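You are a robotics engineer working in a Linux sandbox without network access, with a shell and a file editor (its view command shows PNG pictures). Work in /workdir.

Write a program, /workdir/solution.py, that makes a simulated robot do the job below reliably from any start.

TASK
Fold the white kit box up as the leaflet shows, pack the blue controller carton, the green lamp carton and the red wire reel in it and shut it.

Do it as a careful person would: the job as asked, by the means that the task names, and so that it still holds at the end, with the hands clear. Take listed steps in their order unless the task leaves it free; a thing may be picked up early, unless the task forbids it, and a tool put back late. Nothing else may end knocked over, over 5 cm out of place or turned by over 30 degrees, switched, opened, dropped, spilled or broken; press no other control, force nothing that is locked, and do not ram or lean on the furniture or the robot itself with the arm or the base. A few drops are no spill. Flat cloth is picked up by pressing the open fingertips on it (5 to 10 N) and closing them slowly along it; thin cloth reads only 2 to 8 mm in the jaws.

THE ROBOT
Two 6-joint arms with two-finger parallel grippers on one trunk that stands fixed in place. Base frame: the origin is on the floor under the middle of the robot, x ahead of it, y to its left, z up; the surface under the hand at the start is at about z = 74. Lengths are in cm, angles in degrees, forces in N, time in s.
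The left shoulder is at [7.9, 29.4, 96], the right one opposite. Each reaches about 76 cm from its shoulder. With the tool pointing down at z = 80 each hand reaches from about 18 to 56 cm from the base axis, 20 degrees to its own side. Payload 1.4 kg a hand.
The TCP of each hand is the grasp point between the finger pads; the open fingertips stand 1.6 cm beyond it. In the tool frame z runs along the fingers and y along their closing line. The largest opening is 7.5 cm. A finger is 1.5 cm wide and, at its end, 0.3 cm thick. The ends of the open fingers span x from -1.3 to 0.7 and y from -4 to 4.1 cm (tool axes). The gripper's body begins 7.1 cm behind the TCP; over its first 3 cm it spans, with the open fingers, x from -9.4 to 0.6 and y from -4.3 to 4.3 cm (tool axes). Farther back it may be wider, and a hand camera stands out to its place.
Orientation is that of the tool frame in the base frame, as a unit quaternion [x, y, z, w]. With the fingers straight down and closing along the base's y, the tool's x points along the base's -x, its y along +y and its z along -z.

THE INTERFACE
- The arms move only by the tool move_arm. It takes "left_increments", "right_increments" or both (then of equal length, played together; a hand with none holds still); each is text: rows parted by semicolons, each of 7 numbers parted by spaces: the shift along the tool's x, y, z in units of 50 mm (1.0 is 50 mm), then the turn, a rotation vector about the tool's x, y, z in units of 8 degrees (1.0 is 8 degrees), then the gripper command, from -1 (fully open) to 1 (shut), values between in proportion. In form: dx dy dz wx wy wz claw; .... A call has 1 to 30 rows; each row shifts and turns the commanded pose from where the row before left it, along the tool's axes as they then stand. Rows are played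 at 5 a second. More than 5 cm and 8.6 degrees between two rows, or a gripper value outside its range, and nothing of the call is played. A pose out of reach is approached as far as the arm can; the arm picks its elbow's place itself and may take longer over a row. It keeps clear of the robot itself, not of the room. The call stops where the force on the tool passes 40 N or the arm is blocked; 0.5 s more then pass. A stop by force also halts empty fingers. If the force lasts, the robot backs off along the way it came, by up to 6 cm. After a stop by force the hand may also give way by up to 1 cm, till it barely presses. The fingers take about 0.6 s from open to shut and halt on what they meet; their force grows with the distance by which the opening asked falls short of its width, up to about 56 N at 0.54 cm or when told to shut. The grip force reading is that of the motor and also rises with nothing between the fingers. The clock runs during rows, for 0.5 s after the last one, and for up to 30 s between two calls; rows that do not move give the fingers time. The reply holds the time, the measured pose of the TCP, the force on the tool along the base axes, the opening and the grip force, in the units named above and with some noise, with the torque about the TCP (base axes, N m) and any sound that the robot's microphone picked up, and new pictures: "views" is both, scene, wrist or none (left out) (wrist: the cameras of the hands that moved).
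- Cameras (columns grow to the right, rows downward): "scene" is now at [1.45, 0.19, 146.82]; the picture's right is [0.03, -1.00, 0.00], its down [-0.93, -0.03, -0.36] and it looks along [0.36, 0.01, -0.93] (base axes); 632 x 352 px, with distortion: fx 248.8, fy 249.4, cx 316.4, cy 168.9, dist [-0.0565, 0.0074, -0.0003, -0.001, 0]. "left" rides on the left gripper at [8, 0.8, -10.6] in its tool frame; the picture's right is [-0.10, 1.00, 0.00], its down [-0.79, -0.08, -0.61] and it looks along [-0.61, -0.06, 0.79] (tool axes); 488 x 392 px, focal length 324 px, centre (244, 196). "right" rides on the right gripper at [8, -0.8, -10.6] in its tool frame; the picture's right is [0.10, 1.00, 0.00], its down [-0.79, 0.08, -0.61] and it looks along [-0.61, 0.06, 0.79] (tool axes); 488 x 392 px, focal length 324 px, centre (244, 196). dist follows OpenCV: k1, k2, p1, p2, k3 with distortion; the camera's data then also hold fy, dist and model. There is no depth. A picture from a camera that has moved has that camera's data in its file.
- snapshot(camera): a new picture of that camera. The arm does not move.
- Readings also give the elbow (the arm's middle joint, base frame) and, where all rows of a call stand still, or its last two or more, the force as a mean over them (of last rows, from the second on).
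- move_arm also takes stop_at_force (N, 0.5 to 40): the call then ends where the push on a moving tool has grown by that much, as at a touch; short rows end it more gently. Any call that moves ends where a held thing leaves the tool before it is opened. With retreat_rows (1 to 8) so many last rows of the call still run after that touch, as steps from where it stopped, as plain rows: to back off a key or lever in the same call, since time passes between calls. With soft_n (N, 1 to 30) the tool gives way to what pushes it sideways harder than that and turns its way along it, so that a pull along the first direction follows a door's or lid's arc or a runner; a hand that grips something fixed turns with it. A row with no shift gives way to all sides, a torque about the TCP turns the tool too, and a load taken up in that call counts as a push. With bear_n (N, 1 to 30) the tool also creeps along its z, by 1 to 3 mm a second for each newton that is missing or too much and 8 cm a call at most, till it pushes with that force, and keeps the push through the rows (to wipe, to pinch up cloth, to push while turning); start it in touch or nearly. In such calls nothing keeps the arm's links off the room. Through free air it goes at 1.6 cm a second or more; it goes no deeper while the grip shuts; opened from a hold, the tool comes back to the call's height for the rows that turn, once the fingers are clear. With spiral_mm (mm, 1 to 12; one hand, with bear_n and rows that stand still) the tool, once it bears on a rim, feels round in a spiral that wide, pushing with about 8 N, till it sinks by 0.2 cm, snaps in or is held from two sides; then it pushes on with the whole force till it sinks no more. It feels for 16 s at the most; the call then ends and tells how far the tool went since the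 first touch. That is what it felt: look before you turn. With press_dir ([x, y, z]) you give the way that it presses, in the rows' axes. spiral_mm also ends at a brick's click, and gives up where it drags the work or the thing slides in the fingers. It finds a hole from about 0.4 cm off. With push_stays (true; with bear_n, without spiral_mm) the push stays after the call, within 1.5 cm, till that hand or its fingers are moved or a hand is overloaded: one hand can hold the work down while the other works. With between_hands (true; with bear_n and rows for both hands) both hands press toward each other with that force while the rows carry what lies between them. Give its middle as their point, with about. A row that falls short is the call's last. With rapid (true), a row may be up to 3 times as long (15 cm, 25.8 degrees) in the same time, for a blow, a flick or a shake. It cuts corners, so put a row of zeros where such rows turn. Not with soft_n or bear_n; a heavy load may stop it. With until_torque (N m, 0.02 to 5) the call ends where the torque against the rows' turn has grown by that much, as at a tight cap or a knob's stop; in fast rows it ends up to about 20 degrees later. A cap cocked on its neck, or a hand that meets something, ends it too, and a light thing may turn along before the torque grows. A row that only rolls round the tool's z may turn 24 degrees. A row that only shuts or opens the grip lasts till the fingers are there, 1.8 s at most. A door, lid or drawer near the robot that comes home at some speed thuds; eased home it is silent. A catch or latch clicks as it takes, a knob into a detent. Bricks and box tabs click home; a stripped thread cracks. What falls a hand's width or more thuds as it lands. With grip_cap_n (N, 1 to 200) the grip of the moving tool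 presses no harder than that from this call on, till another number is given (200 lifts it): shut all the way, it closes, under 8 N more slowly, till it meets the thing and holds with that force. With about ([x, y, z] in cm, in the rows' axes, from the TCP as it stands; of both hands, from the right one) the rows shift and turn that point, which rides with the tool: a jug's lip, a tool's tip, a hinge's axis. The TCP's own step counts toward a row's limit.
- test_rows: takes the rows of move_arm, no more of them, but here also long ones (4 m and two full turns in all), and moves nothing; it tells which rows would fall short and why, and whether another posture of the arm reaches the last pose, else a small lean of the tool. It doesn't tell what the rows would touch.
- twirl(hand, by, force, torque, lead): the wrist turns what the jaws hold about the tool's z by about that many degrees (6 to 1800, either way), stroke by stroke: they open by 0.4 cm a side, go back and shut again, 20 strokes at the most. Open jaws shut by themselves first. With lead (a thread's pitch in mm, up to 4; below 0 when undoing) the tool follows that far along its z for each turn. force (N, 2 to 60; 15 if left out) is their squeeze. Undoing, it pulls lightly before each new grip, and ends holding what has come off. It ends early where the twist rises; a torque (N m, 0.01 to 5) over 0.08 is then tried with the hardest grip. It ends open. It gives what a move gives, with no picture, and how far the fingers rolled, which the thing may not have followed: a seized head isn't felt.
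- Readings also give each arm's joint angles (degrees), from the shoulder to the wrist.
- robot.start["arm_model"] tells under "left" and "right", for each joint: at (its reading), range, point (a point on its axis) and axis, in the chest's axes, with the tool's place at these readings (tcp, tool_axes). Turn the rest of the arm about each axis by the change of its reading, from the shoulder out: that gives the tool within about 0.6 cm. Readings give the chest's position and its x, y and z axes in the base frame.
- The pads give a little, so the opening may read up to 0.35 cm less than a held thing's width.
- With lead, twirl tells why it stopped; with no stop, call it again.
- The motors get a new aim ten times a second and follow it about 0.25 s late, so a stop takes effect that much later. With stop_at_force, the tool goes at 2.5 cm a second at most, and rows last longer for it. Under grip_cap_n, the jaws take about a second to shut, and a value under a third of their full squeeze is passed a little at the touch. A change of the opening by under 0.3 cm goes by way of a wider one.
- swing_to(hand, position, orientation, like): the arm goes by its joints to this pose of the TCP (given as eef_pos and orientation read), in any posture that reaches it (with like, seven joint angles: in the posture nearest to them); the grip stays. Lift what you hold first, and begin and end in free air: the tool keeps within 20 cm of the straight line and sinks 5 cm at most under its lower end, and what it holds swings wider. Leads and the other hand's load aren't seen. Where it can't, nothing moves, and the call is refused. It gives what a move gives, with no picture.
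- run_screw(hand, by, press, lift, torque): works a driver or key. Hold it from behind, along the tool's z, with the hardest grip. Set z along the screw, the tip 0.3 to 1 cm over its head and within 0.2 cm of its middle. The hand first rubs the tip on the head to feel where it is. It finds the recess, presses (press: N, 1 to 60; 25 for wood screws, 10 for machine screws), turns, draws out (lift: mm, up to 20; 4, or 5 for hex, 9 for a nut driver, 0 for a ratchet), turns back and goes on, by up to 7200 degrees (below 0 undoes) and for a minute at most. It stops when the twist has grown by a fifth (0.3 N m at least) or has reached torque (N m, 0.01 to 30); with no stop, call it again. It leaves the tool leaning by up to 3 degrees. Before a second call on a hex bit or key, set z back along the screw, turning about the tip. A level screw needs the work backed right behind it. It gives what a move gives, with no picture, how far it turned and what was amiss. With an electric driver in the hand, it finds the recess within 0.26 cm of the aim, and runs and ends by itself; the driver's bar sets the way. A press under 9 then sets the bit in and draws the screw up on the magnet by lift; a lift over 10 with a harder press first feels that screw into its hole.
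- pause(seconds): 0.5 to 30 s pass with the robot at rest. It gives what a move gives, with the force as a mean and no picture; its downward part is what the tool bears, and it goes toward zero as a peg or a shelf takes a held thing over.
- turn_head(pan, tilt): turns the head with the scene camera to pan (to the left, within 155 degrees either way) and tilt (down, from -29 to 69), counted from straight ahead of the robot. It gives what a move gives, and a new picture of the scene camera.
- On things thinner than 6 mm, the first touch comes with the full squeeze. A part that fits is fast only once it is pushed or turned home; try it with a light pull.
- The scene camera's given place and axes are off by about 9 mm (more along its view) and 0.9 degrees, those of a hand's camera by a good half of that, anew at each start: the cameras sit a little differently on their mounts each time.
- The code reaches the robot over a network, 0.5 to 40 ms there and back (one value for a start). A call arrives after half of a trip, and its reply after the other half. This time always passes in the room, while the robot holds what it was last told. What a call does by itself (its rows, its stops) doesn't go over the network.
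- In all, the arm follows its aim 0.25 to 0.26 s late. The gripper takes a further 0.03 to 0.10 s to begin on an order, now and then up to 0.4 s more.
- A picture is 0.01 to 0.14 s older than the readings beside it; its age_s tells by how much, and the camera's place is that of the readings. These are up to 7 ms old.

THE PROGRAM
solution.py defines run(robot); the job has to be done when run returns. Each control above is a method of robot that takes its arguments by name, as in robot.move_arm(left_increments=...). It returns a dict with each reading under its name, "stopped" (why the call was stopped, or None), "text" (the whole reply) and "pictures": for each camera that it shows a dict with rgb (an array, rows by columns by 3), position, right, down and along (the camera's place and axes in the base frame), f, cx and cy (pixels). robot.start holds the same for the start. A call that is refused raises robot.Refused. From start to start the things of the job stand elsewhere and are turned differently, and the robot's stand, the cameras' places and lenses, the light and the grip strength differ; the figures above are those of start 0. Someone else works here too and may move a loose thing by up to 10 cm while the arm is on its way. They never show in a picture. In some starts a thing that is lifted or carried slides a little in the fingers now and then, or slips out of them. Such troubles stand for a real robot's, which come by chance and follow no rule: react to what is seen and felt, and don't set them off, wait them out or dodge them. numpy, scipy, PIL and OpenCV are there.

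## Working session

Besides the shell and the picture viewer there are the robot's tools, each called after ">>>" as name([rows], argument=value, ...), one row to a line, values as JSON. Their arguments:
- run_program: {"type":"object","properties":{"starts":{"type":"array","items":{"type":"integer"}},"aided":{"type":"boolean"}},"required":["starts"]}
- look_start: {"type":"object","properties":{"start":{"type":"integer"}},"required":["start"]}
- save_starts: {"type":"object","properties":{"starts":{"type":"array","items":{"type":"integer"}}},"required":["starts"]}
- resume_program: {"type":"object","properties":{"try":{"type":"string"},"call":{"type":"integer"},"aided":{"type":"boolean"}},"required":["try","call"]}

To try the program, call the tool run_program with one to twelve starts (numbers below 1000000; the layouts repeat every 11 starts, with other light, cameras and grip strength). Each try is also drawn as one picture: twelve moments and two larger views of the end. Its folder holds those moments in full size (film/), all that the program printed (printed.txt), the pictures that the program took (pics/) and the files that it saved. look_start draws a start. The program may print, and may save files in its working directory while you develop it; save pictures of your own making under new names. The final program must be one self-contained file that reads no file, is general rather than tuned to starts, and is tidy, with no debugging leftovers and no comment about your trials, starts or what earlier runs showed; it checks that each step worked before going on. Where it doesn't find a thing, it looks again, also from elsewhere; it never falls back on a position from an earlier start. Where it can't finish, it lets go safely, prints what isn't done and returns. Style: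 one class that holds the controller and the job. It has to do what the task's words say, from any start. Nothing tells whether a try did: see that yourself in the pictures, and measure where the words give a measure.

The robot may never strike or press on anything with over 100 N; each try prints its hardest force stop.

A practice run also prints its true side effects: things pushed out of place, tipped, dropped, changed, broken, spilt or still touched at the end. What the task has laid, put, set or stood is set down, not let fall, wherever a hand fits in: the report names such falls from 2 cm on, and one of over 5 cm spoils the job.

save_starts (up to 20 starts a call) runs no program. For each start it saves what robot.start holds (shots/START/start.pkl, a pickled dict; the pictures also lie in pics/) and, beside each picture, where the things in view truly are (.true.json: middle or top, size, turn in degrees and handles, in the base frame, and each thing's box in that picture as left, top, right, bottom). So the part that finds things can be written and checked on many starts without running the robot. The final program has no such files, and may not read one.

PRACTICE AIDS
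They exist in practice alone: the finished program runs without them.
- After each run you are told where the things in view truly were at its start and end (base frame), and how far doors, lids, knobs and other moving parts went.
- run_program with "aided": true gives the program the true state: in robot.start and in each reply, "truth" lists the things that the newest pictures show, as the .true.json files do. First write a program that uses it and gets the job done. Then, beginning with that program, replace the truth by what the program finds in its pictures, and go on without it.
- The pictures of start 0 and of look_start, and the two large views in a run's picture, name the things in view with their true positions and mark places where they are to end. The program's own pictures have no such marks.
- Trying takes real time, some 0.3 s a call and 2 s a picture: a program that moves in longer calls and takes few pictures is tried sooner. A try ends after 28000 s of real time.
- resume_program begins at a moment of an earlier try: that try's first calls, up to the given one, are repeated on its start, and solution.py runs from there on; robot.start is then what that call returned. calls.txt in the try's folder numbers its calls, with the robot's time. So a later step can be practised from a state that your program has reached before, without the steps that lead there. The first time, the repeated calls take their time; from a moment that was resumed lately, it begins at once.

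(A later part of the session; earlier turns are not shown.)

>>> run_program(starts=[0], aided=true)

```text
start 0: the program ran to its end; ended at 8 s after 7 calls; force stops 0; side effects: none; picture: runs/002_start0/film.png
truly, at the start (base frame, cm): white kit box middle [41.4, 5.3, 74.1], turned -72.0 degrees; blue controller carton middle [48.2, 29.4, 74.9], turned 101.0 degrees; white kit box inside top [41.6, 5.4, 74.3], turned -72.0 degrees; green lamp carton middle [53.8, -11.6, 74.9], turned 55.0 degrees; red wire reel middle [38.1, -16.1, 74.9], turned -119.0 degrees; white kit box left side middle [38.0, 16.0, 74.1], turned to -0.0 degrees (shut 90.0, open 0.0); white kit box left front ear middle [29.2, 13.2, 74.1], turned to -0.0 degrees (shut 90.0, open 0.0); white kit box left back ear middle [46.8, 18.8, 74.1], turned to 0.0 degrees (shut 90.0, open 0.0); white kit box front wall middle [32.6, 2.5, 74.1], turned to -0.0 degrees (shut 90.0, open 0.0); white kit box wall top middle [29.9, 1.7, 74.1], turned to -0.0 degrees (shut 90.0, open 0.0); white kit box back wall middle [50.2, 8.1, 74.1], turned to -0.0 degrees (shut 90.0, open 0.0); white kit box inner wall middle [27.1, 0.8, 74.1], turned to -0.0 degrees (shut 90.0, open 0.0); white kit box left lid wing middle [55.7, 20.4, 74.1], turned to 0.0 degrees (shut 90.0, open 0.0); white kit box lid middle [58.5, 10.7, 74.1], turned to -0.0 degrees (shut 90.0, open 0.0); white kit box right side middle [44.8, -5.4, 74.1], turned to -0.0 degrees (shut 90.0, open 0.0); white kit box right front ear middle [36.0, -8.2, 74.1], turned to -0.0 degrees (shut 90.0, open 0.0)
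truly, at the end (base frame, cm): white kit box middle [41.4, 5.3, 74.1], turned -72.0 degrees; white kit box inside top [41.6, 5.4, 74.3], turned -72.0 degrees; green lamp carton middle [53.8, -11.6, 74.9], turned 55.0 degrees; red wire reel middle [38.1, -16.1, 74.9], turned -119.0 degrees; white kit box right lid wing middle [61.8, 1.2, 74.1], turned to 0.0 degrees (shut 90.0, open 0.0); white kit box lid middle [58.5, 10.7, 74.1], turned to -0.0 degrees (shut 90.0, open 0.0); white kit box right back ear middle [53.5, -2.6, 74.1], turned to 0.0 degrees (shut 90.0, open 0.0); white kit box back wall middle [50.2, 8.1, 74.1], turned to -0.0 degrees (shut 90.0, open 0.0); white kit box lid flap middle [66.4, 13.2, 74.1], turned to 0.0 degrees (shut 90.0, open 0.0); white kit box right side middle [44.8, -5.4, 74.1], turned to -0.0 degrees (shut 90.0, open 0.0); white kit box left lid wing middle [55.7, 20.4, 74.1], turned to 0.0 degrees (shut 90.0, open 0.0); white kit box left back ear middle [46.8, 18.8, 74.1], turned to 0.0 degrees (shut 90.0, open 0.0); kit box leaflet middle [89.4, -4.8, 87.3], turned -99.0 degrees; white kit box left side middle [38.0, 16.0, 74.1], turned to -0.0 degrees (shut 90.0, open 0.0); white kit box right front ear middle [36.0, -8.2, 74.1], turned to -0.0 degrees (shut 90.0, open 0.0); white kit box front wall middle [32.6, 2.5, 74.1], turned to -0.0 degrees (shut 90.0, open 0.0)
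truly, parts that move: white kit box left side turns from 90 (shut) to 0 (open) degrees: -0 at the start, -0 to -0 on the way, -0 at the end; white kit box left front ear turns from 90 (shut) to 0 (open) degrees: -0 at the start, -0 to -0 on the way, -0 at the end; white kit box left back ear turns from 90 (shut) to 0 (open) degrees: 0 at the start, 0 to 0 on the way, 0 at the end; white kit box front wall turns from 90 (shut) to 0 (open) degrees: -0 at the start, -0 to -0 on the way, -0 at the end; white kit box wall top turns from 90 (shut) to 0 (open) degrees: -0 at the start, -0 to -0 on the way, -0 at the end; white kit box back wall turns from 90 (shut) to 0 (open) degrees: -0 at the start, -0 to -0 on the way, -0 at the end; white kit box inner wall turns from 90 (shut) to 0 (open) degrees: -0 at the start, -0 to -0 on the way, -0 at the end; white kit box left lid wing turns from 90 (shut) to 0 (open) degrees: 0 at the start, 0 to 0 on the way, 0 at the end
p_z': [74.0, 75.8]}, {'name': 'red wire reel', 'centre': [38.1, -16.1, 74.9], 'size': [4.8, 4.8, 1.8], 'yaw': -119.0, 'tilt': 0, 'foot_top_z': [74.0, 75.8]}, {'name': 'white kit box right lid wing', 'centre': [61.8, 1.2, 74.1], 'handles': [[63.5, 0.0, 74.1]], 'moves': 'turns', 'axis': [-0.95, -0.3, 0.0], 'pivot': [61.0, 2.9, 74.1], 'now': 0.0, 'shut_open': [90.0, 0.0]}, {'name': 'white kit box lid', 'centre': [58.5, 10.7, 74.1], 'moves': 'turns', 'axis': [0.3, -0.95, 0.0], 'pivot': [52.6, 8.8, 74.1], 'now': -0.0, 'shut_open': [90.0, 0.0]}, {'name': 'white kit box right back ear', 'centre': [53.5, -2.6, 74.1], 'handles': [[55.5, -1.5, 74.1]], 'moves': 'turns', 'axis': [0.3, -0.95, 0.0], 'pivot': [50.8, -3.5, 74.1], 'now': 0.0, 'shut_open': [90.0, 0.0]}, {'name': 'white kit box back wall', 'centre': [50.2, 8.1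, 74.1], 'moves': 'turns', 'axis': [0.3, -0.95, 0.0], 'pivot': [47.8, 7.3, 74.1], 'now': -0.0, 'shut_open': [90.0, 0.0]}, {'name': 'white kit box lid flap', 'centre': [66.4, 13.2, 74.1], 'handles': [[67.7, 13.6, 74.1]], 'moves': 'turns', 'axis': [0.3, -0.95, 0.0], 'pivot': [64.4, 12.6, 74.1], 'now': 0.0, 'shut_open': [90.0, 0.0]}, {'name': 'white kit box right side', 'centre': [44.8, -5.4, 74.1], 'moves': 'turns', 'axis': [-0.95, -0.3, 0.0], 'pivot': [44.0, -2.9, 74.1], 'now': -0.0, 'shut_open': [90.0, 0.0]}, {'name': 'white kit box left lid wing', 'centre': [55.7, 20.4, 74.1], 'handles': [[56.4, 22.3, 74.1]], 'moves': 'turns', 'axis': [0.95, 0.3, 0.0], 'pivot': [56.0, 18.5, 74.1], 'now': 0.0, 'shut_open': [90.0, 0.0]}, {'name': 'white kit box left back ear', 'centre': [46.8, 18.8, 74.1], 'handles': [[49.2, 18.4, 74.1]], 'moves': 'turns', 'axis': [0.3, -0.95, 0.0], 'pivot': [44.0, 18.0, 74.1], 'now': 0.0, 'shut_open': [90.0, 0.0]}, {'name': 'kit box leaflet', 'centre': [89.4, -4.8, 87.3], 'size': [42.0, 19.3, 26.5], 'yaw': -99.0, 'tilt': 0, 'foot_top_z': [74.0, 100.5]}, {'name': 'white kit box left side', 'centre': [38.0, 16.0, 74.1], 'moves': 'turns', 'axis': [0.95, 0.3, 0.0], 'pivot': [38.8, 13.6, 74.1], 'now': -0.0, 'shut_open': [90.0, 0.0]}, {'name': 'white kit box right front ear', 'centre': [36.0, -8.2, 74.1], 'handles': [[33.7, -8.4, 74.1]], 'moves': 'turns', 'axis': [-0.3, 0.95, 0.0], 'pivot': [38.8, -7.3, 74.1], 'now': -0.0, 'shut_open': [90.0, 0.0]}, {'name': 'white kit box front wall', 'centre': [32.6, 2.5, 74.1], 'moves': 'turns', 'axis': [-0.3, 0.95, 0.0], 'pivot': [35.1, 3.3, 74.1], 'now': -0.0, 'shut_open': [90.0, 0.0]}], 'pictures': {}}
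```

```bash
cd /workdir; ls -R runs/002_start0; cat runs/002_start0/calls.txt; cut -c1-600 runs/002_start0/printed.txt
```

```text
runs/002_start0:
calls.txt
film
film.png
pics
printed.txt
solution.py

runs/002_start0/film:
00_0s.png
01_1s.png
02_1s.png
03_4s.png
04_5s.png
05_5s.png
06_6s.png
07_6s.png
08_7s.png
09_8s.png
10_8s.png
11_8s.png

runs/002_start0/pics:
000_left.json
000_left.png
000_right.json
000_right.png
000_scene.json
000_scene.png
001_scene.json
001_scene.png
002_left.json
002_left.png
002_scene.json
002_scene.png
003_left.json
003_left.png
003_scene.json
003_scene.png
004_left.json
004_left.png
004_scene.json
004_scene.png
005_left.json
005_left.png
005_scene.json
005_scene.png
006_left.json
006_left.png
006_scene.json
006_scene.png
1 1.3 s turn_head
2 3.7 s move_arm
3 5.0 s move_arm
4 5.9 s move_arm
5 6.6 s move_arm
6 7.8 s move_arm
7 7.8 s test_rows
['stopped', 'text', 'clock', 'left_eef_pos', 'left_orientation', 'left_ft_force', 'left_torque', 'left_width', 'left_grasp_force', 'left_joint angles', 'left_elbow', 'right_eef_pos', 'right_orientation', 'right_ft_force', 'right_torque', 'right_width', 'right_grasp_force', 'right_joint angles', 'right_elbow', 'chest position', 'chest axes', 'head pan, tilt', 'truth', 'pictures', 'arm_model']
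['Refused', 'start']
clock: 1.3
left_eef_pos: [33.78, 20.59, 95.38]
left_orientation: [0.004, 1.0, -0.002, 0.003]
left_ft_force: [-0.1, 0.1, 0.0]
left_torque: [-0.02, -0.01, 0.01]
left_width: 7.51
left_grasp_force: 0.1
left_joint angles: [16.3, 13.7, 0.0, 95.1, 70.8, 89.9, 15.9]
left_elbow: [13.9, 27.71, 121.6]
right_eef_pos: [34.13, -50.51, 95.46]
right_orientation: [0.004, 1.0, -0.005, 0.002]
right_ft_force: [0.2, -0.2, 1.6]
right_torque: [0.0, 0.02, 0.02]
right_width: 7.51
right_grasp_force: 0.2
right_joint angles: [-32.1, 24.8, 0.0, 80.0, 74.7, 90.4, -31.6]
right_elbow: [17.09, -36.9, 119.99]
chest position: [-0.0, 0.0, 96.0]
chest axes: [[1.0, 0.0, 0.0], [0.0, 1.0, 0.0], [0.0, 0.0, 1.0]]
head pan, tilt: [0.1, 45.0]
2.5217485427856445 [50, 0, 100]
clock: 3.7
left_eef_pos: [49.97, 0.18, 99.96]
left_orientation: [0.003, 0.966, -0.015, 0.26]
left_ft_force: [-0.5, 0.8, -0.1]
left_torque: [-0.03, -0.03, -0.01]
left_width: 7.51
left_grasp_force: 0.1
left_joint angles: [36.6, 57.0, 0.0, 16.2, 80.8, 106.0, 32.6]
left_elbow: [25.4, 15.59, 110.39]
left hand out of reach, approached as far as the arm can: row 9 (row 9: the arm can't take that pose from this posture; short by 1.0 cm and 1.0 degrees)
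right_eef_pos: [34.13, -50.51, 95.46]
right_orientation: [0.004, 1.0, -0.005, 0.002]
right_ft_force: [-0.2, 0.6, 0.5]
right_torque: [-0.02, -0.03, -0.01]
right_width: 7.51
right_grasp_force: 0.2
right_joint angles: [-32.1, 24.8, 0.0, 80.0, 74.7, 90.4, -31.6]
right_elbow: [17.09, -36.9, 119.99]
left joints allow a turn about the tool's z of: [0.0, -80.0]
chest position: [-0.0, 0.0, 96.0]
chest axes: [[1.0, 0.0, -0.0001], [0.0, 1.0, 0.0], [0.0001, 0.0, 1.0]]
head pan, tilt: [0.1, 45.0]
1.3745803833007812 [58, -2, 95]
clock: 5.0
left_eef_pos: [56.7, -1.0, 94.49]
left_orientation: [0.0, 0.933, 0.012, 0.361]
left_ft_force: [0.7, -0.6, 2.5]
left_torque: [0.04, 0.09, 0.02]
left_width: 7.51
left_grasp_force: 0.1
left_joint angles: [36.3, 56.8, 0.0, 34.9, 52.7, 114.6, 28.3]
left_elbow: [25.39, 15.7, 110.49]
right_eef_pos: [34.13, -50.51, 95.46]
right_orientation: [0.004, 1.0, -0.005, 0.002]
right_ft_force: [0.0, -0.1, 0.0]
right_torque: [-0.04, -0.02, -0.03]
right_width: 7.51
right_grasp_force: 0.0
right_joint angles: [-32.1, 24.8, 0.0, 80.0, 74.7, 90.4, -31.6]
right_elbow: [17.09, -36.9, 119.99]
left joints allow a turn about the tool's z of: [150.0, -90.0]
chest position: [-0.0, 0.0, 96.0]
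chest axes: [[1.0, 0.0, 0.0], [0.0, 1.0, 0.0], [0.0, 0.0, 1.0]]
head pan, tilt: [0.1, 45.0]
1.1311864852905273 [62, -2, 98]
clock: 5.9
left_eef_pos: [58.73, -1.71, 95.71]
left_orientation: [-0.004, 0.921, 0.001, 0.389]
left_ft_force: [-1.6, 0.4, 0.4]
left_torque: [-0.05, 0.04, 0.03]
left_width: 7.51
left_grasp_force: 0.0
left_joint angles: [35.9, 65.2, 0.0, 17.4, 57.8, 115.1, 27.2]
left_elbow: [26.98, 14.82, 107.08]
left hand out of reach, approached as far as the arm can: row 1 (row 1: the arm is stretched; short by 0.7 cm and 0.0 degrees)
right_eef_pos: [34.13, -50.51, 95.46]
right_orientation: [0.004, 1.0, -0.005, 0.002]
right_ft_force: [-1.2, 0.0, 0.3]
right_torque: [0.01, -0.01, -0.02]
right_width: 7.51
right_grasp_force: 0.0
right_joint angles: [-32.1, 24.8, 0.0, 80.0, 74.7, 90.4, -31.6]
right_elbow: [17.09, -36.9, 119.99]
left joints allow a turn about the tool's z of: [0.0, -10.0]
chest position: [-0.0, 0.0, 96.0]
chest axes: [[1.0, 0.0, 0.0], [0.0, 1.0, 0.0], [0.0, 0.0, 1.0]]
head pan, tilt: [0.1, 45.0]
1.1018600463867188 [62, -8, 98]
clock: 6.6
left_eef_pos: [58.67, -1.62, 95.62]
left_orientation: [-0.003, 0.923, 0.003, 0.386]
left_ft_force: [-2.2, 1.3, 1.2]
left_torque: [-0.09, -0.06, 0.01]
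left_width: 7.51
left_grasp_force: 0.1
left_joint angles: [35.9, 66.0, 0.0, 15.9, 58.9, 115.1, 27.2]
left_elbow: [27.19, 14.69, 106.81]
left hand out of reach, approached as far as the arm can: row 1 (row 1: the arm is stretched; short by 2.6 cm and 0.0 degrees)
right_eef_pos: [34.13, -50.5, 95.46]
right_orientation: [0.004, 1.0, -0.005, 0.002]
right_ft_force: [0.7, -0.6, -0.5]
right_torque: [0.0, 0.01, 0.0]
right_width: 7.51
right_grasp_force: 0.1
right_joint angles: [-32.1, 24.8, 0.0, 80.0, 74.7, 90.4, -31.6]
right_elbow: [17.09, -36.9, 119.99]
left joints allow a turn about the tool's z of: [0.0, -10.0]
chest position: [-0.0, 0.0, 96.0]
chest axes: [[1.0, 0.0, 0.0], [0.0, 1.0, 0.0], [0.0, 0.0, 1.0]]
head pan, tilt: [0.1, 45.0]
1.2508387565612793 [62, 4, 98]
clock: 7.8
left_eef_pos: [60.86, 2.63, 96.53]
left_orientation: [-0.005, 0.924, 0.01, 0.382]
left_ft_force: [0.3, 0.0, -1.6]
left_torque: [-0.01, -0.05, 0.03]
left_width: 7.51
left_grasp_force: 0.2
left_joint angles: [30.9, 65.6, 0.0, 14.5, 59.8, 112.4, 23.3]
left_elbow: [28.31, 16.6, 106.9]
left hand out of reach, approached as far as the arm can: row 3 (row 3: the arm is stretched; short by 2.4 cm and 0.0 degrees)
right_eef_pos: [34.13, -50.5, 95.46]
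right_orientation: [0.004, 1.0, -0.005, 0.002]
right_ft_force: [0.8, -0.3, 0.0]
right_torque: [-0.02, -0.01, 0.0]
right_width: 7.51
right_grasp_force: 0.0
right_joint angles: [-32.1, 24.8, 0.0, 80.0, 74.7, 90.4, -31.6]
right_elbow: [17.09, -36.9, 119.99]
left joints allow a turn about the tool's z of: [0.0, -90.0]
chest position: [-0.0, 0.0, 96.0]
chest axes: [[1.0, 0.0, 0.0], [0.0, 1.0, 0.0], [0.0, 0.0, 1.0]]
head pan, tilt: [0.1, 45.0]
{'stopped': None, 'text': 'every row is in reach', 'every row is in reach': '', 'truth': [{'name': 'white kit box', 'centre': [41.4, 5.3, 74.1], 'size': [17.3, 13.3, 0.3], 'yaw': -72.0, 'tilt': 0, 'foot_top_z': [74.0, 74.3]}, {'name': 'white kit box inside', 'top': [41.6, 5.4, 74.3], 'size': [14.6, 9.6], 'yaw': -72.0}, {'name': 'green lamp carton', 'centre': [53.8, -11.6, 74.9], 'size': [7.0, 3.8, 1.8], 'yaw': 55.0, 'tilt': 0, 'foot_top_z': [74.0, 75.8]}, {'name': 'red wire reel', 'centre': [38.1, -16.1, 74.9], 'size': [4.8, 4.8, 1.8], 'yaw': -119.0, 'tilt': 0, 'foot_top_z': [74.0, 75.8]}, {'n
```

View /workdir/runs/002_start0/film.png

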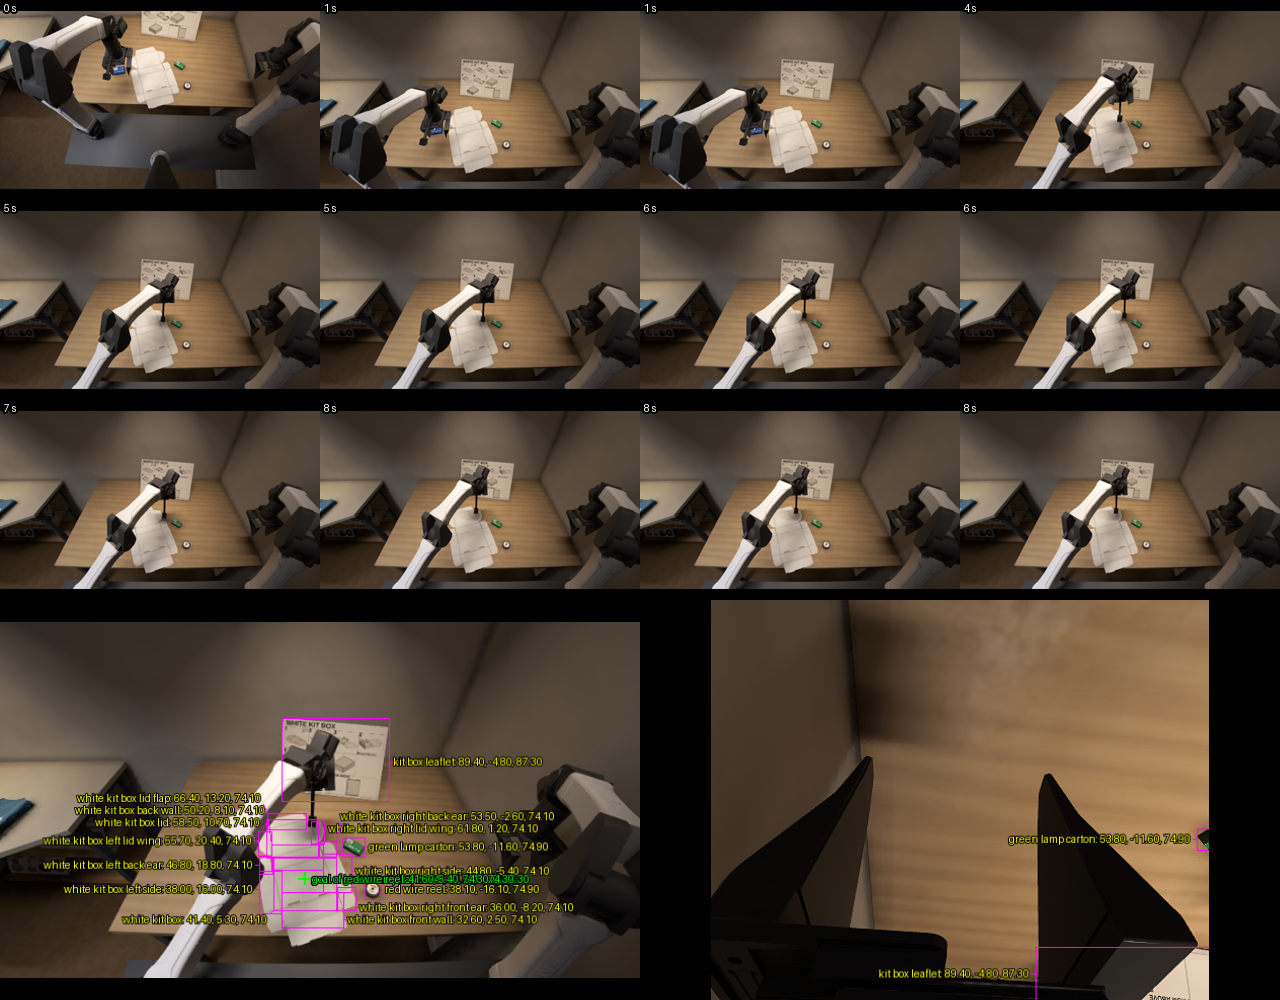

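```bash
cd /workdir; python3 -c "
import cv2, numpy as np
ims=[cv2.imread(f'runs/002_start0/pics/00{i}_left.png')[::-1,::-1] for i in (2,3,5,6)]
cv2.imwrite('tmp/a.png',cv2.resize(np.vstack([np.hstack(ims[:2]),np.hstack(ims[2:])]),None,fx=2,fy=2,interpolation=cv2.INTER_CUBIC))
"
```

```text
(no output)
```

View /workdir/tmp/a.png

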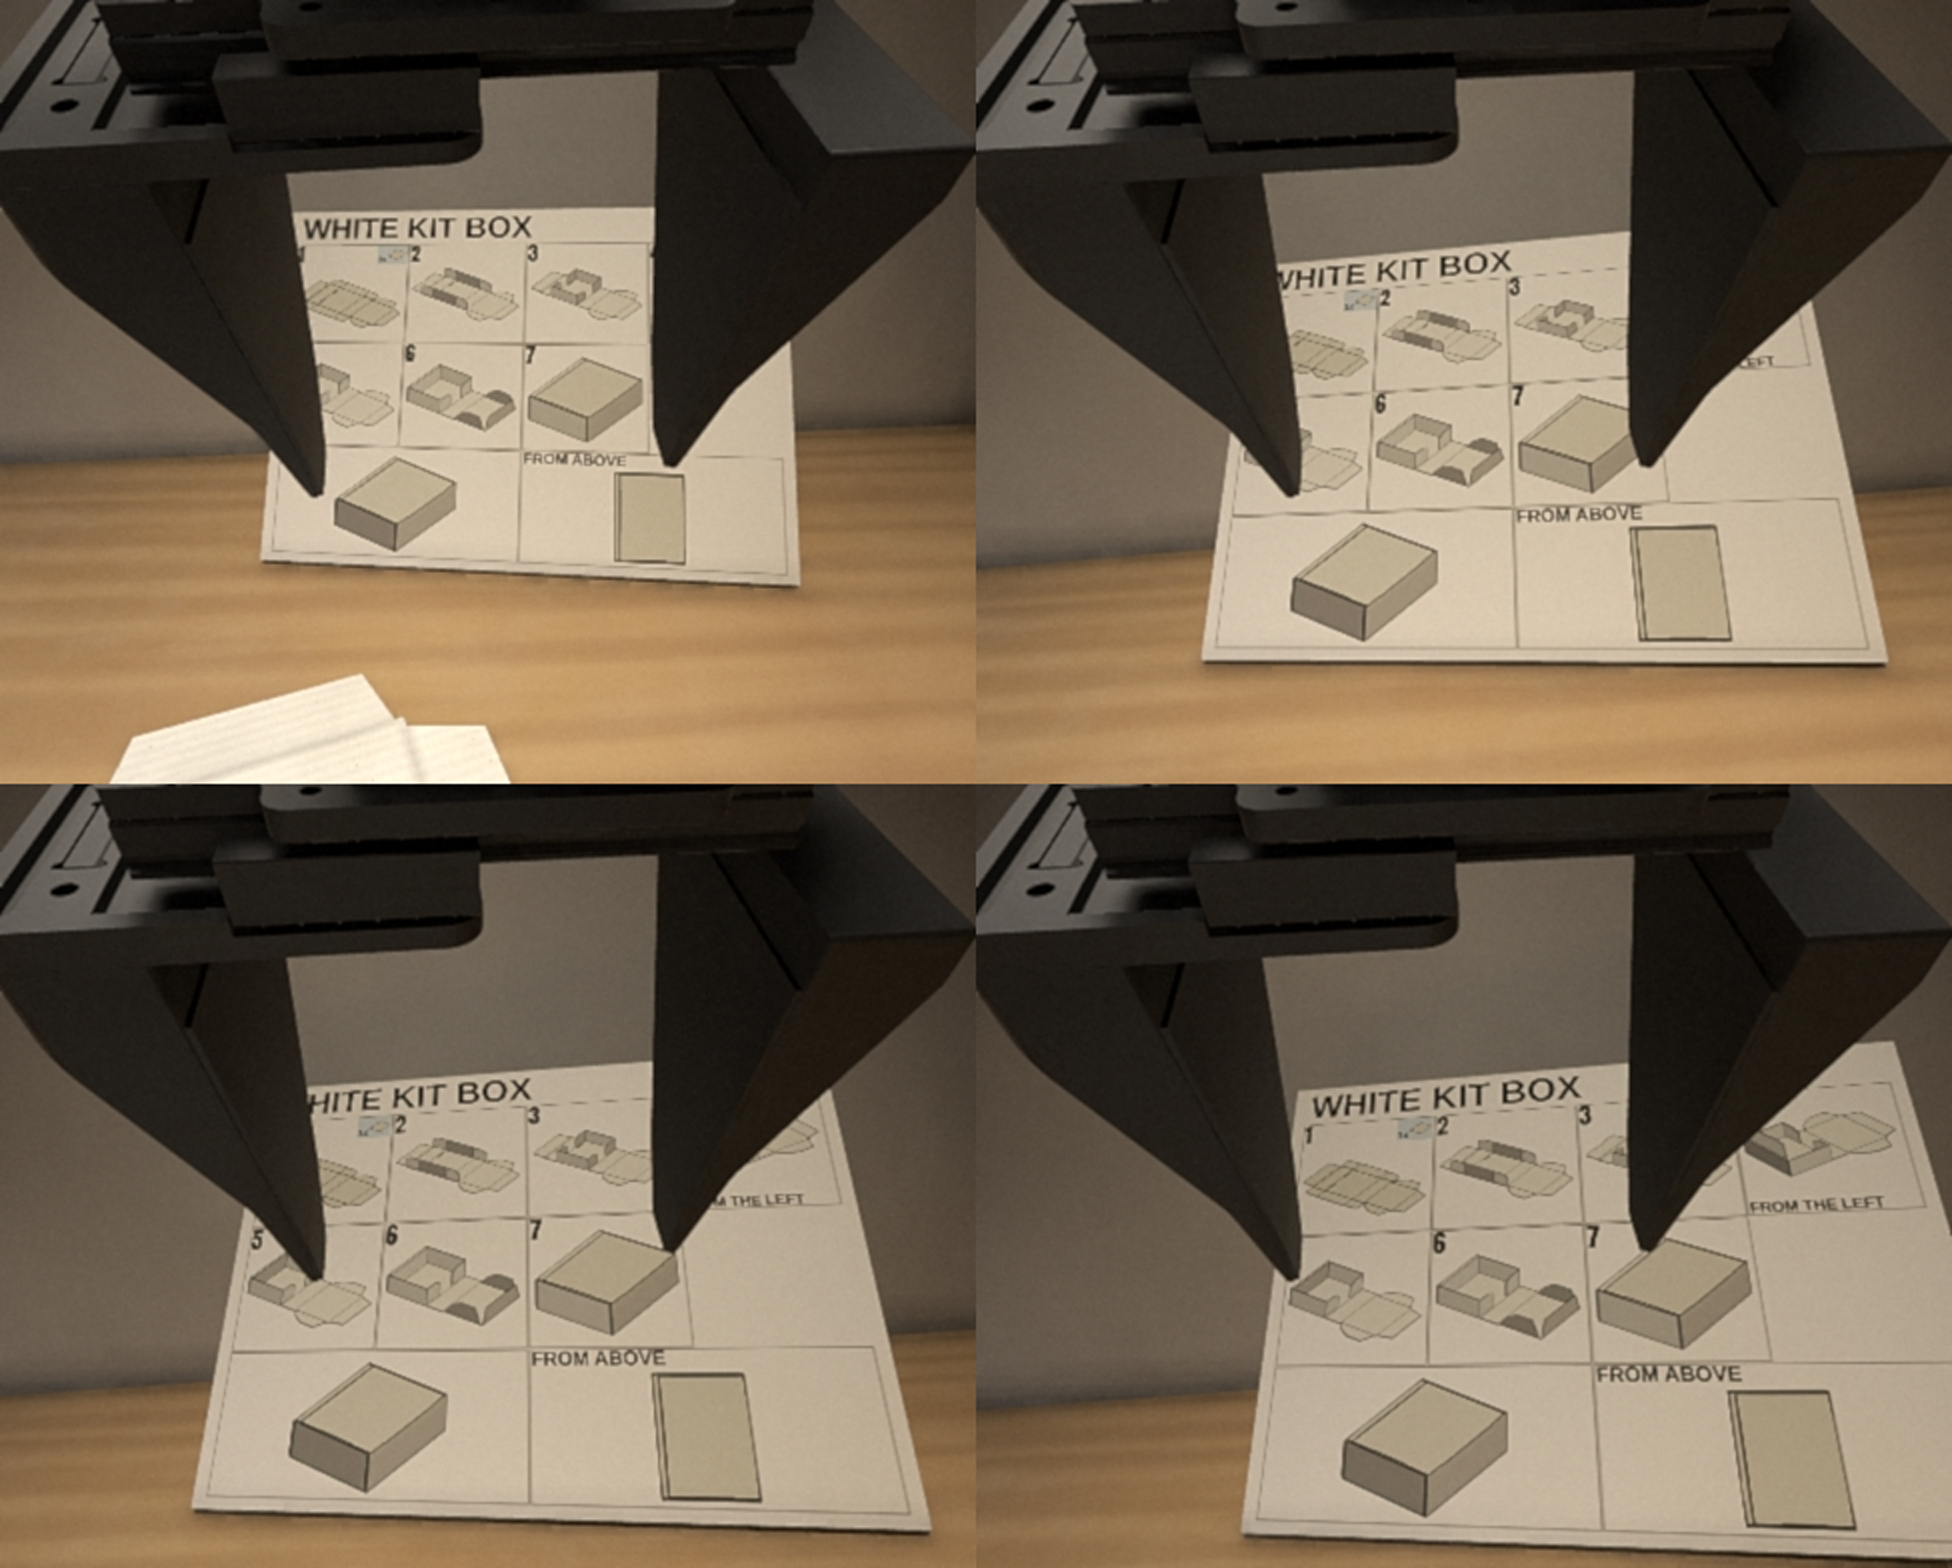

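```bash
cd /workdir; python3 -c "
import cv2, numpy as np
im=cv2.imread(f'runs/002_start0/pics/006_left.png')[::-1,::-1]
a=cv2.resize(im[140:300,150:488],None,fx=5.5,fy=5.5,interpolation=cv2.INTER_LANCZOS4)
im=cv2.imread(f'runs/002_start0/pics/005_left.png')[::-1,::-1]
b=cv2.resize(im[140:300,110:448],None,fx=5.5,fy=5.5,interpolation=cv2.INTER_LANCZOS4)
cv2.imwrite('tmp/a.png',np.vstack([a,b]))
"
```

```text
(no output)
```

View /workdir/tmp/a.png

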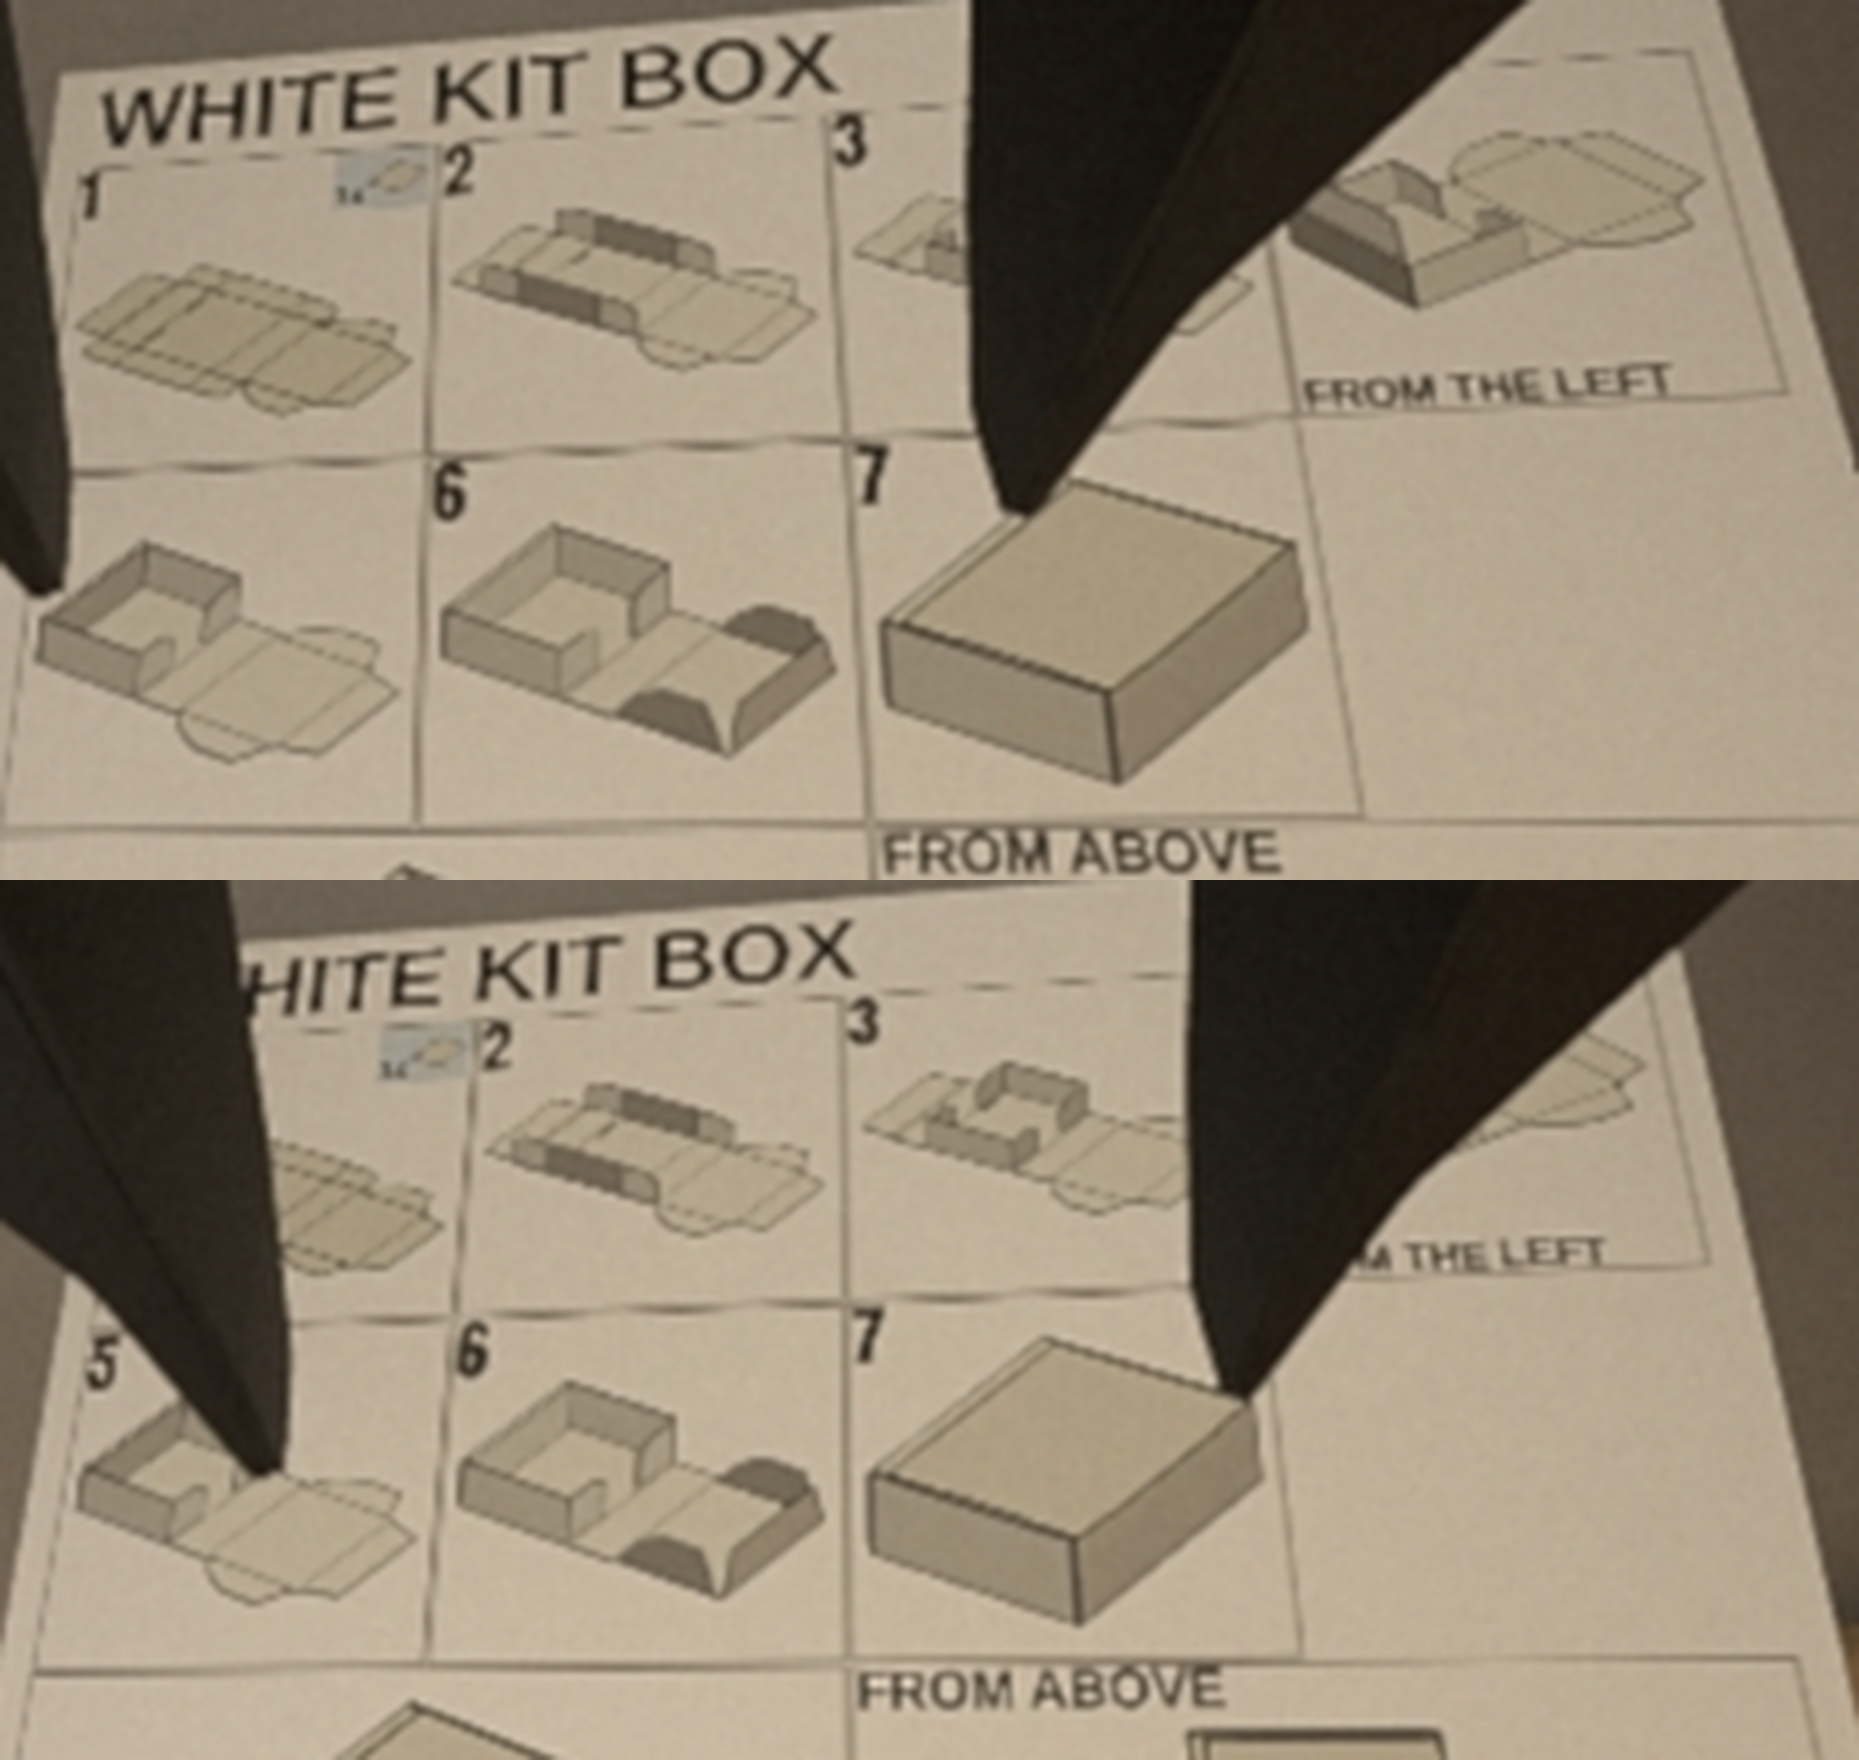

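```bash
mkdir -p /workdir/dev; cd /workdir
cat > dev/lib.py <<'EOF'
import numpy as np, cv2, pickle, os, time
from scipy.spatial.transform import Rotation as Rot
np.set_printoptions(precision=2,suppress=True,linewidth=200)
DOWN=np.diag([-1.,1,-1])
def rot(axis,deg):
    if isinstance(axis,str): axis=np.eye(3)['xyz'.index(axis)]
    a=np.array(axis,float); return Rot.from_rotvec(a/np.linalg.norm(a)*np.radians(deg)).as_matrix()
def rv(R): return np.degrees(Rot.from_matrix(R).as_rotvec())
J=[0,1,3,4,5,6]
class Kin:
    def __init__(s,m,chest=(0,0,96.)):
        s.at=np.array(m['at'])[J]; s.rng=np.array(m['range'])[J]
        s.pt=np.array(m['point'])[J]+chest; s.ax=np.array(m['axis'])[J]; s.ax/=np.linalg.norm(s.ax,axis=1)[:,None]
        s.tcp=np.array(m['tcp'])+chest; s.R0=Rot.from_matrix(np.array(m['tool_axes']).T).as_matrix()
    def fk(s,q,full=False):
        R=np.eye(3);t=np.zeros(3);P=[];A=[]
        for i in range(6):
            P.append(R@s.pt[i]+t);A.append(R@s.ax[i])
            a=s.ax[i];th=np.radians(q[i]-s.at[i]);K=np.array([[0,-a[2],a[1]],[a[2],0,-a[0]],[-a[1],a[0],0]])
            Ri=np.eye(3)+np.sin(th)*K+(1-np.cos(th))*K@K
            t=t+R@(s.pt[i]-Ri@s.pt[i]);R=R@Ri
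        p=R@s.tcp+t;Rt=R@s.R0
        if full: return p,Rt,np.array(P),np.array(A)
        return p,Rt
    def jac(s,q):
        p,R,P,A=s.fk(q,True)
        return np.vstack([np.cross(A,p-P).T,A.T])
    def ik(s,p,R,q=None,n=60,clip=True):
        q=np.array(s.at if q is None else q,float)
        W=np.array([1,1,1,20,20,20.])
        for _ in range(n):
            pc,Rc,P,A=s.fk(q,True)
            e=np.r_[p-pc,Rot.from_matrix(R@Rc.T).as_rotvec()]*W
            if np.linalg.norm(e)<1e-2: break
            Jm=np.vstack([np.cross(A,pc-P).T,A.T])*W[:,None]
            d=np.degrees(np.linalg.solve(Jm.T@Jm+1.0*np.eye(6),Jm.T@e))
            q=q+d*min(1,20/max(abs(d).max(),1e-9))
            if clip: q=np.clip(q,s.rng[:,0],s.rng[:,1])
        return q,np.linalg.norm(e)
def pose(r,h): return np.array(r[h+'_eef_pos'],float),Rot.from_quat(r[h+'_orientation']).as_matrix()
def joints(r,h): return np.array(r[h+'_joint angles'])[J]
def rows_to(p0,R0,p1,R1,g,step=3.0,ang=7.0,n=None):
    w=Rot.from_matrix(R0.T@R1).as_rotvec()
    if n is None: n=int(max(1,np.ceil(np.linalg.norm(p1-p0)/step),np.ceil(np.degrees(np.linalg.norm(w))/ang)))
    rows=[];R=R0
    for i in range(n):
        d=R.T@(p1-p0)/n/5
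        rows.append(' '.join('%.5f'%v for v in [*d,*(np.degrees(w)/n/8),g]))
        R=R@Rot.from_rotvec(w/n).as_matrix()
    return rows
EOF
python3 -c "
import sys; sys.path.insert(0,'dev')
from lib import *
s=pickle.load(open('shots/0/start.pkl','rb'))
k=Kin(s['arm_model']['left'])
print(k.fk([36.6, 57.0, 16.2, 80.8, 106.0, 32.6]))
print(k.fk([36.3, 56.8, 34.9, 52.7, 114.6, 28.3]))
# reach map left arm with tip at z=74, tool down, yaw 0 / 90
for yaw,tilt in [(0,0),(-90,0),(60,0),(0,20)]:
  print('yaw',yaw,'tilt',tilt)
  for x in range(56,14,-4):
    row=''
    for y in range(32,-25,-4):
        az=np.degrees(np.arctan2(y-30,x-6))
        R=rot('z',az)@rot('y',-tilt)@rot('z',-az+yaw)@DOWN
        q,e=k.ik(np.array([x,y,75.6]),R)
        row+=' %3d'%q[2] if e<0.1 else '   .'
    print(x,row)
"

```

```text
(array([49.98,  0.21, 99.97]), array([[-0.86,  0.01,  0.5 ],
       [-0.  ,  1.  , -0.03],
       [-0.5 , -0.03, -0.86]]))
(array([56.71, -1.01, 94.44]), array([[-0.74, -0.01,  0.67],
       [ 0.01,  1.  ,  0.02],
       [-0.67,  0.02, -0.74]]))
yaw 0 tilt 0
56    .   .   .   .   .   .   .   .   .   .   .   .   .   .   .
52   53  53  51  46  38  13   .   .   .   .   .   .   .   .   .
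48   74  74  72  69  64  57  46  26   .   .   .   .   .   .   .
44   90  90  88  85  81  75  68  57  41   .   .   .   .   .   .
40  103 103 102  99  95  90  83  74  63  47   .   .   .   .   .
36  115 115 113 111 107 102  95  87  77  65  47   .   .   .   .
32  126 126 124 122 118 112 106  98  89  77  63  42   .   .   .
28  136 136 135 132 127 122 115 107  98  87  75  58  29   .   .
24  146 146 144 141 136 130 123 115 106  96  83  68  48   .   .
20  155 155 153 149 144 138 130 122 113 102  90  76  58  24   .
16  164 164 162 157 151 144 136 128 118 108  96  82  66  41   .
yaw -90 tilt 0
56   55  53  49  41  24   .   .   .   .   .   .   .   .   .   .
52   75  74  71  66  58  48  29   .   .   .   .   .   .   .   .
48   91  89  87  82  76  69  58  42   .   .   .   .   .   .   .
44  104 103 100  96  90  83  75  63  47   .   .   .   .   .   .
40  116 114 112 108 102  96  87  77  65  47   .   .   .   .   .
36  127 125 122 118 113 106  98  89  77  63  42   .   .   .   .
32  137 135 132 128 122 115 107  98  87  74  57  26   .   .   .
28  147 145 141 136 130 123 115 106  95  83  68  46   .   .   .
24  156 154 150 144 138 130 122 112 102  90  75  57  13   .   .
20  165 162 158 151 144 136 127 118 107  95  81  64  38   .   .
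16  173 170 164 157 149 141 132 122 111  99  85  69  46   .   .
yaw 60 tilt 0
56   36  39  39  35  26   .   .   .   .   .   .   .   .   .   .
52   64  65  65  64  60  54  45  28   .   .   .   .   .   .   .
48   82  83  83  81  78  74  68  59  46  13   .   .   .   .   .
44   96  97  97  96  93  89  83  76  67  54  33   .   .   .   .
40  108 110 110 108 106 102  96  90  81  71  57  34   .   .   .
36  120 121 121 119 117 113 107 101  93  83  72  56  28   .   .
32  130 132 131 130 127 123 117 111 103  94  83  69  51   .   .
28  140 141 141 140 137 132 126 119 111 102  92  79   .   .   .
24  149 151 151 149 145 140 134 127 119 109   .   .   .   .   .
20  158 160 160 158 154 148 141 134 125   .   .   .   .   .   .
16  166 169 169 166 161 155 147   .   .   .   .   .   .   .   .
yaw 0 tilt 20
56   76  76  75  72  68  62  54  42   .   .   .   .   .   .   .
52   91  91  90  88  84  80  73  65  54  37   .   .   .   .   .
48  104 104 103 101  98  94  88  81  72  61  45   .   .   .   .
44  116 116 115 113 110 105 100  94  86  76  64  47   .   .   .
40  127 127 126 124 121 116 111 104  97  88  77  64  45   .   .
36  137 137 136 134 130 126 121 114 107  98  88  76  61  38   .
32  147 147 146 143 140 135 129 123 115 107  97  86  72  55  13
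28  156 156 155 152 148 143 137 131 123 114 105  94  81  66  43
24  165 165 164 161 156 151 145 137 129 121 111 100  88  74  55
20  174 174 172 168 164 158 151 143 135 126 116 106  94  80  63
16    .   .   .   . 170 164 156 148 140 131 121 110  98  85  69
```

```bash
cd /workdir; cat > solution.py <<'EOF'
import sys; sys.path.insert(0,'/workdir/dev')
from lib import *
def run(robot):
    f=open('log.txt','w')
    def P(*a): print(*a,file=f,flush=True)
    r=robot.start
    h='left'
    pc,Rc=pose(r,h)
    def go(p,R,g=-1,hold=0,tag='',**kw):
        nonlocal r,pc,Rc
        rows=rows_to(pc,Rc,np.array(p,float),R,g,**kw)+['0 0 0 0 0 0 %f'%g]*hold
        r=robot.move_arm(left_increments=';'.join(rows))
        pc,Rc=np.array(p,float),R
        pm,Rm=pose(r,h)
        P(tag,'t',r['clock'],'cmd',pc,'err',pm-pc,'rot',rv(Rm@Rc.T),'F',r['left_ft_force'],r['left_joint angles'],r['stopped'])
    for i in range(2): go(pc,Rc,tag='zero')
    go([36,12,84],DOWN,tag='big')
    for i in range(3): go(pc,Rc,tag='zero')
    for ax in range(3):
        for sg in (1,-1):
            for i in range(5): go(pc+np.eye(3)[ax]*0.3*sg,Rc,tag='s%d%+d'%(ax,sg))
    go([42,0,84],DOWN,tag='big',hold=3)
    go([30,15,84],DOWN,tag='big',hold=3)
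    go([36,12,84],DOWN,tag='slow',step=0.5)
    go([36,12,84],rot('z',-60)@DOWN,tag='rot')
    go([36,12,84],rot('x',-40)@DOWN,tag='rot')
    go([36,12,84],DOWN,tag='rot')
EOF
```

```text
(no output)
```

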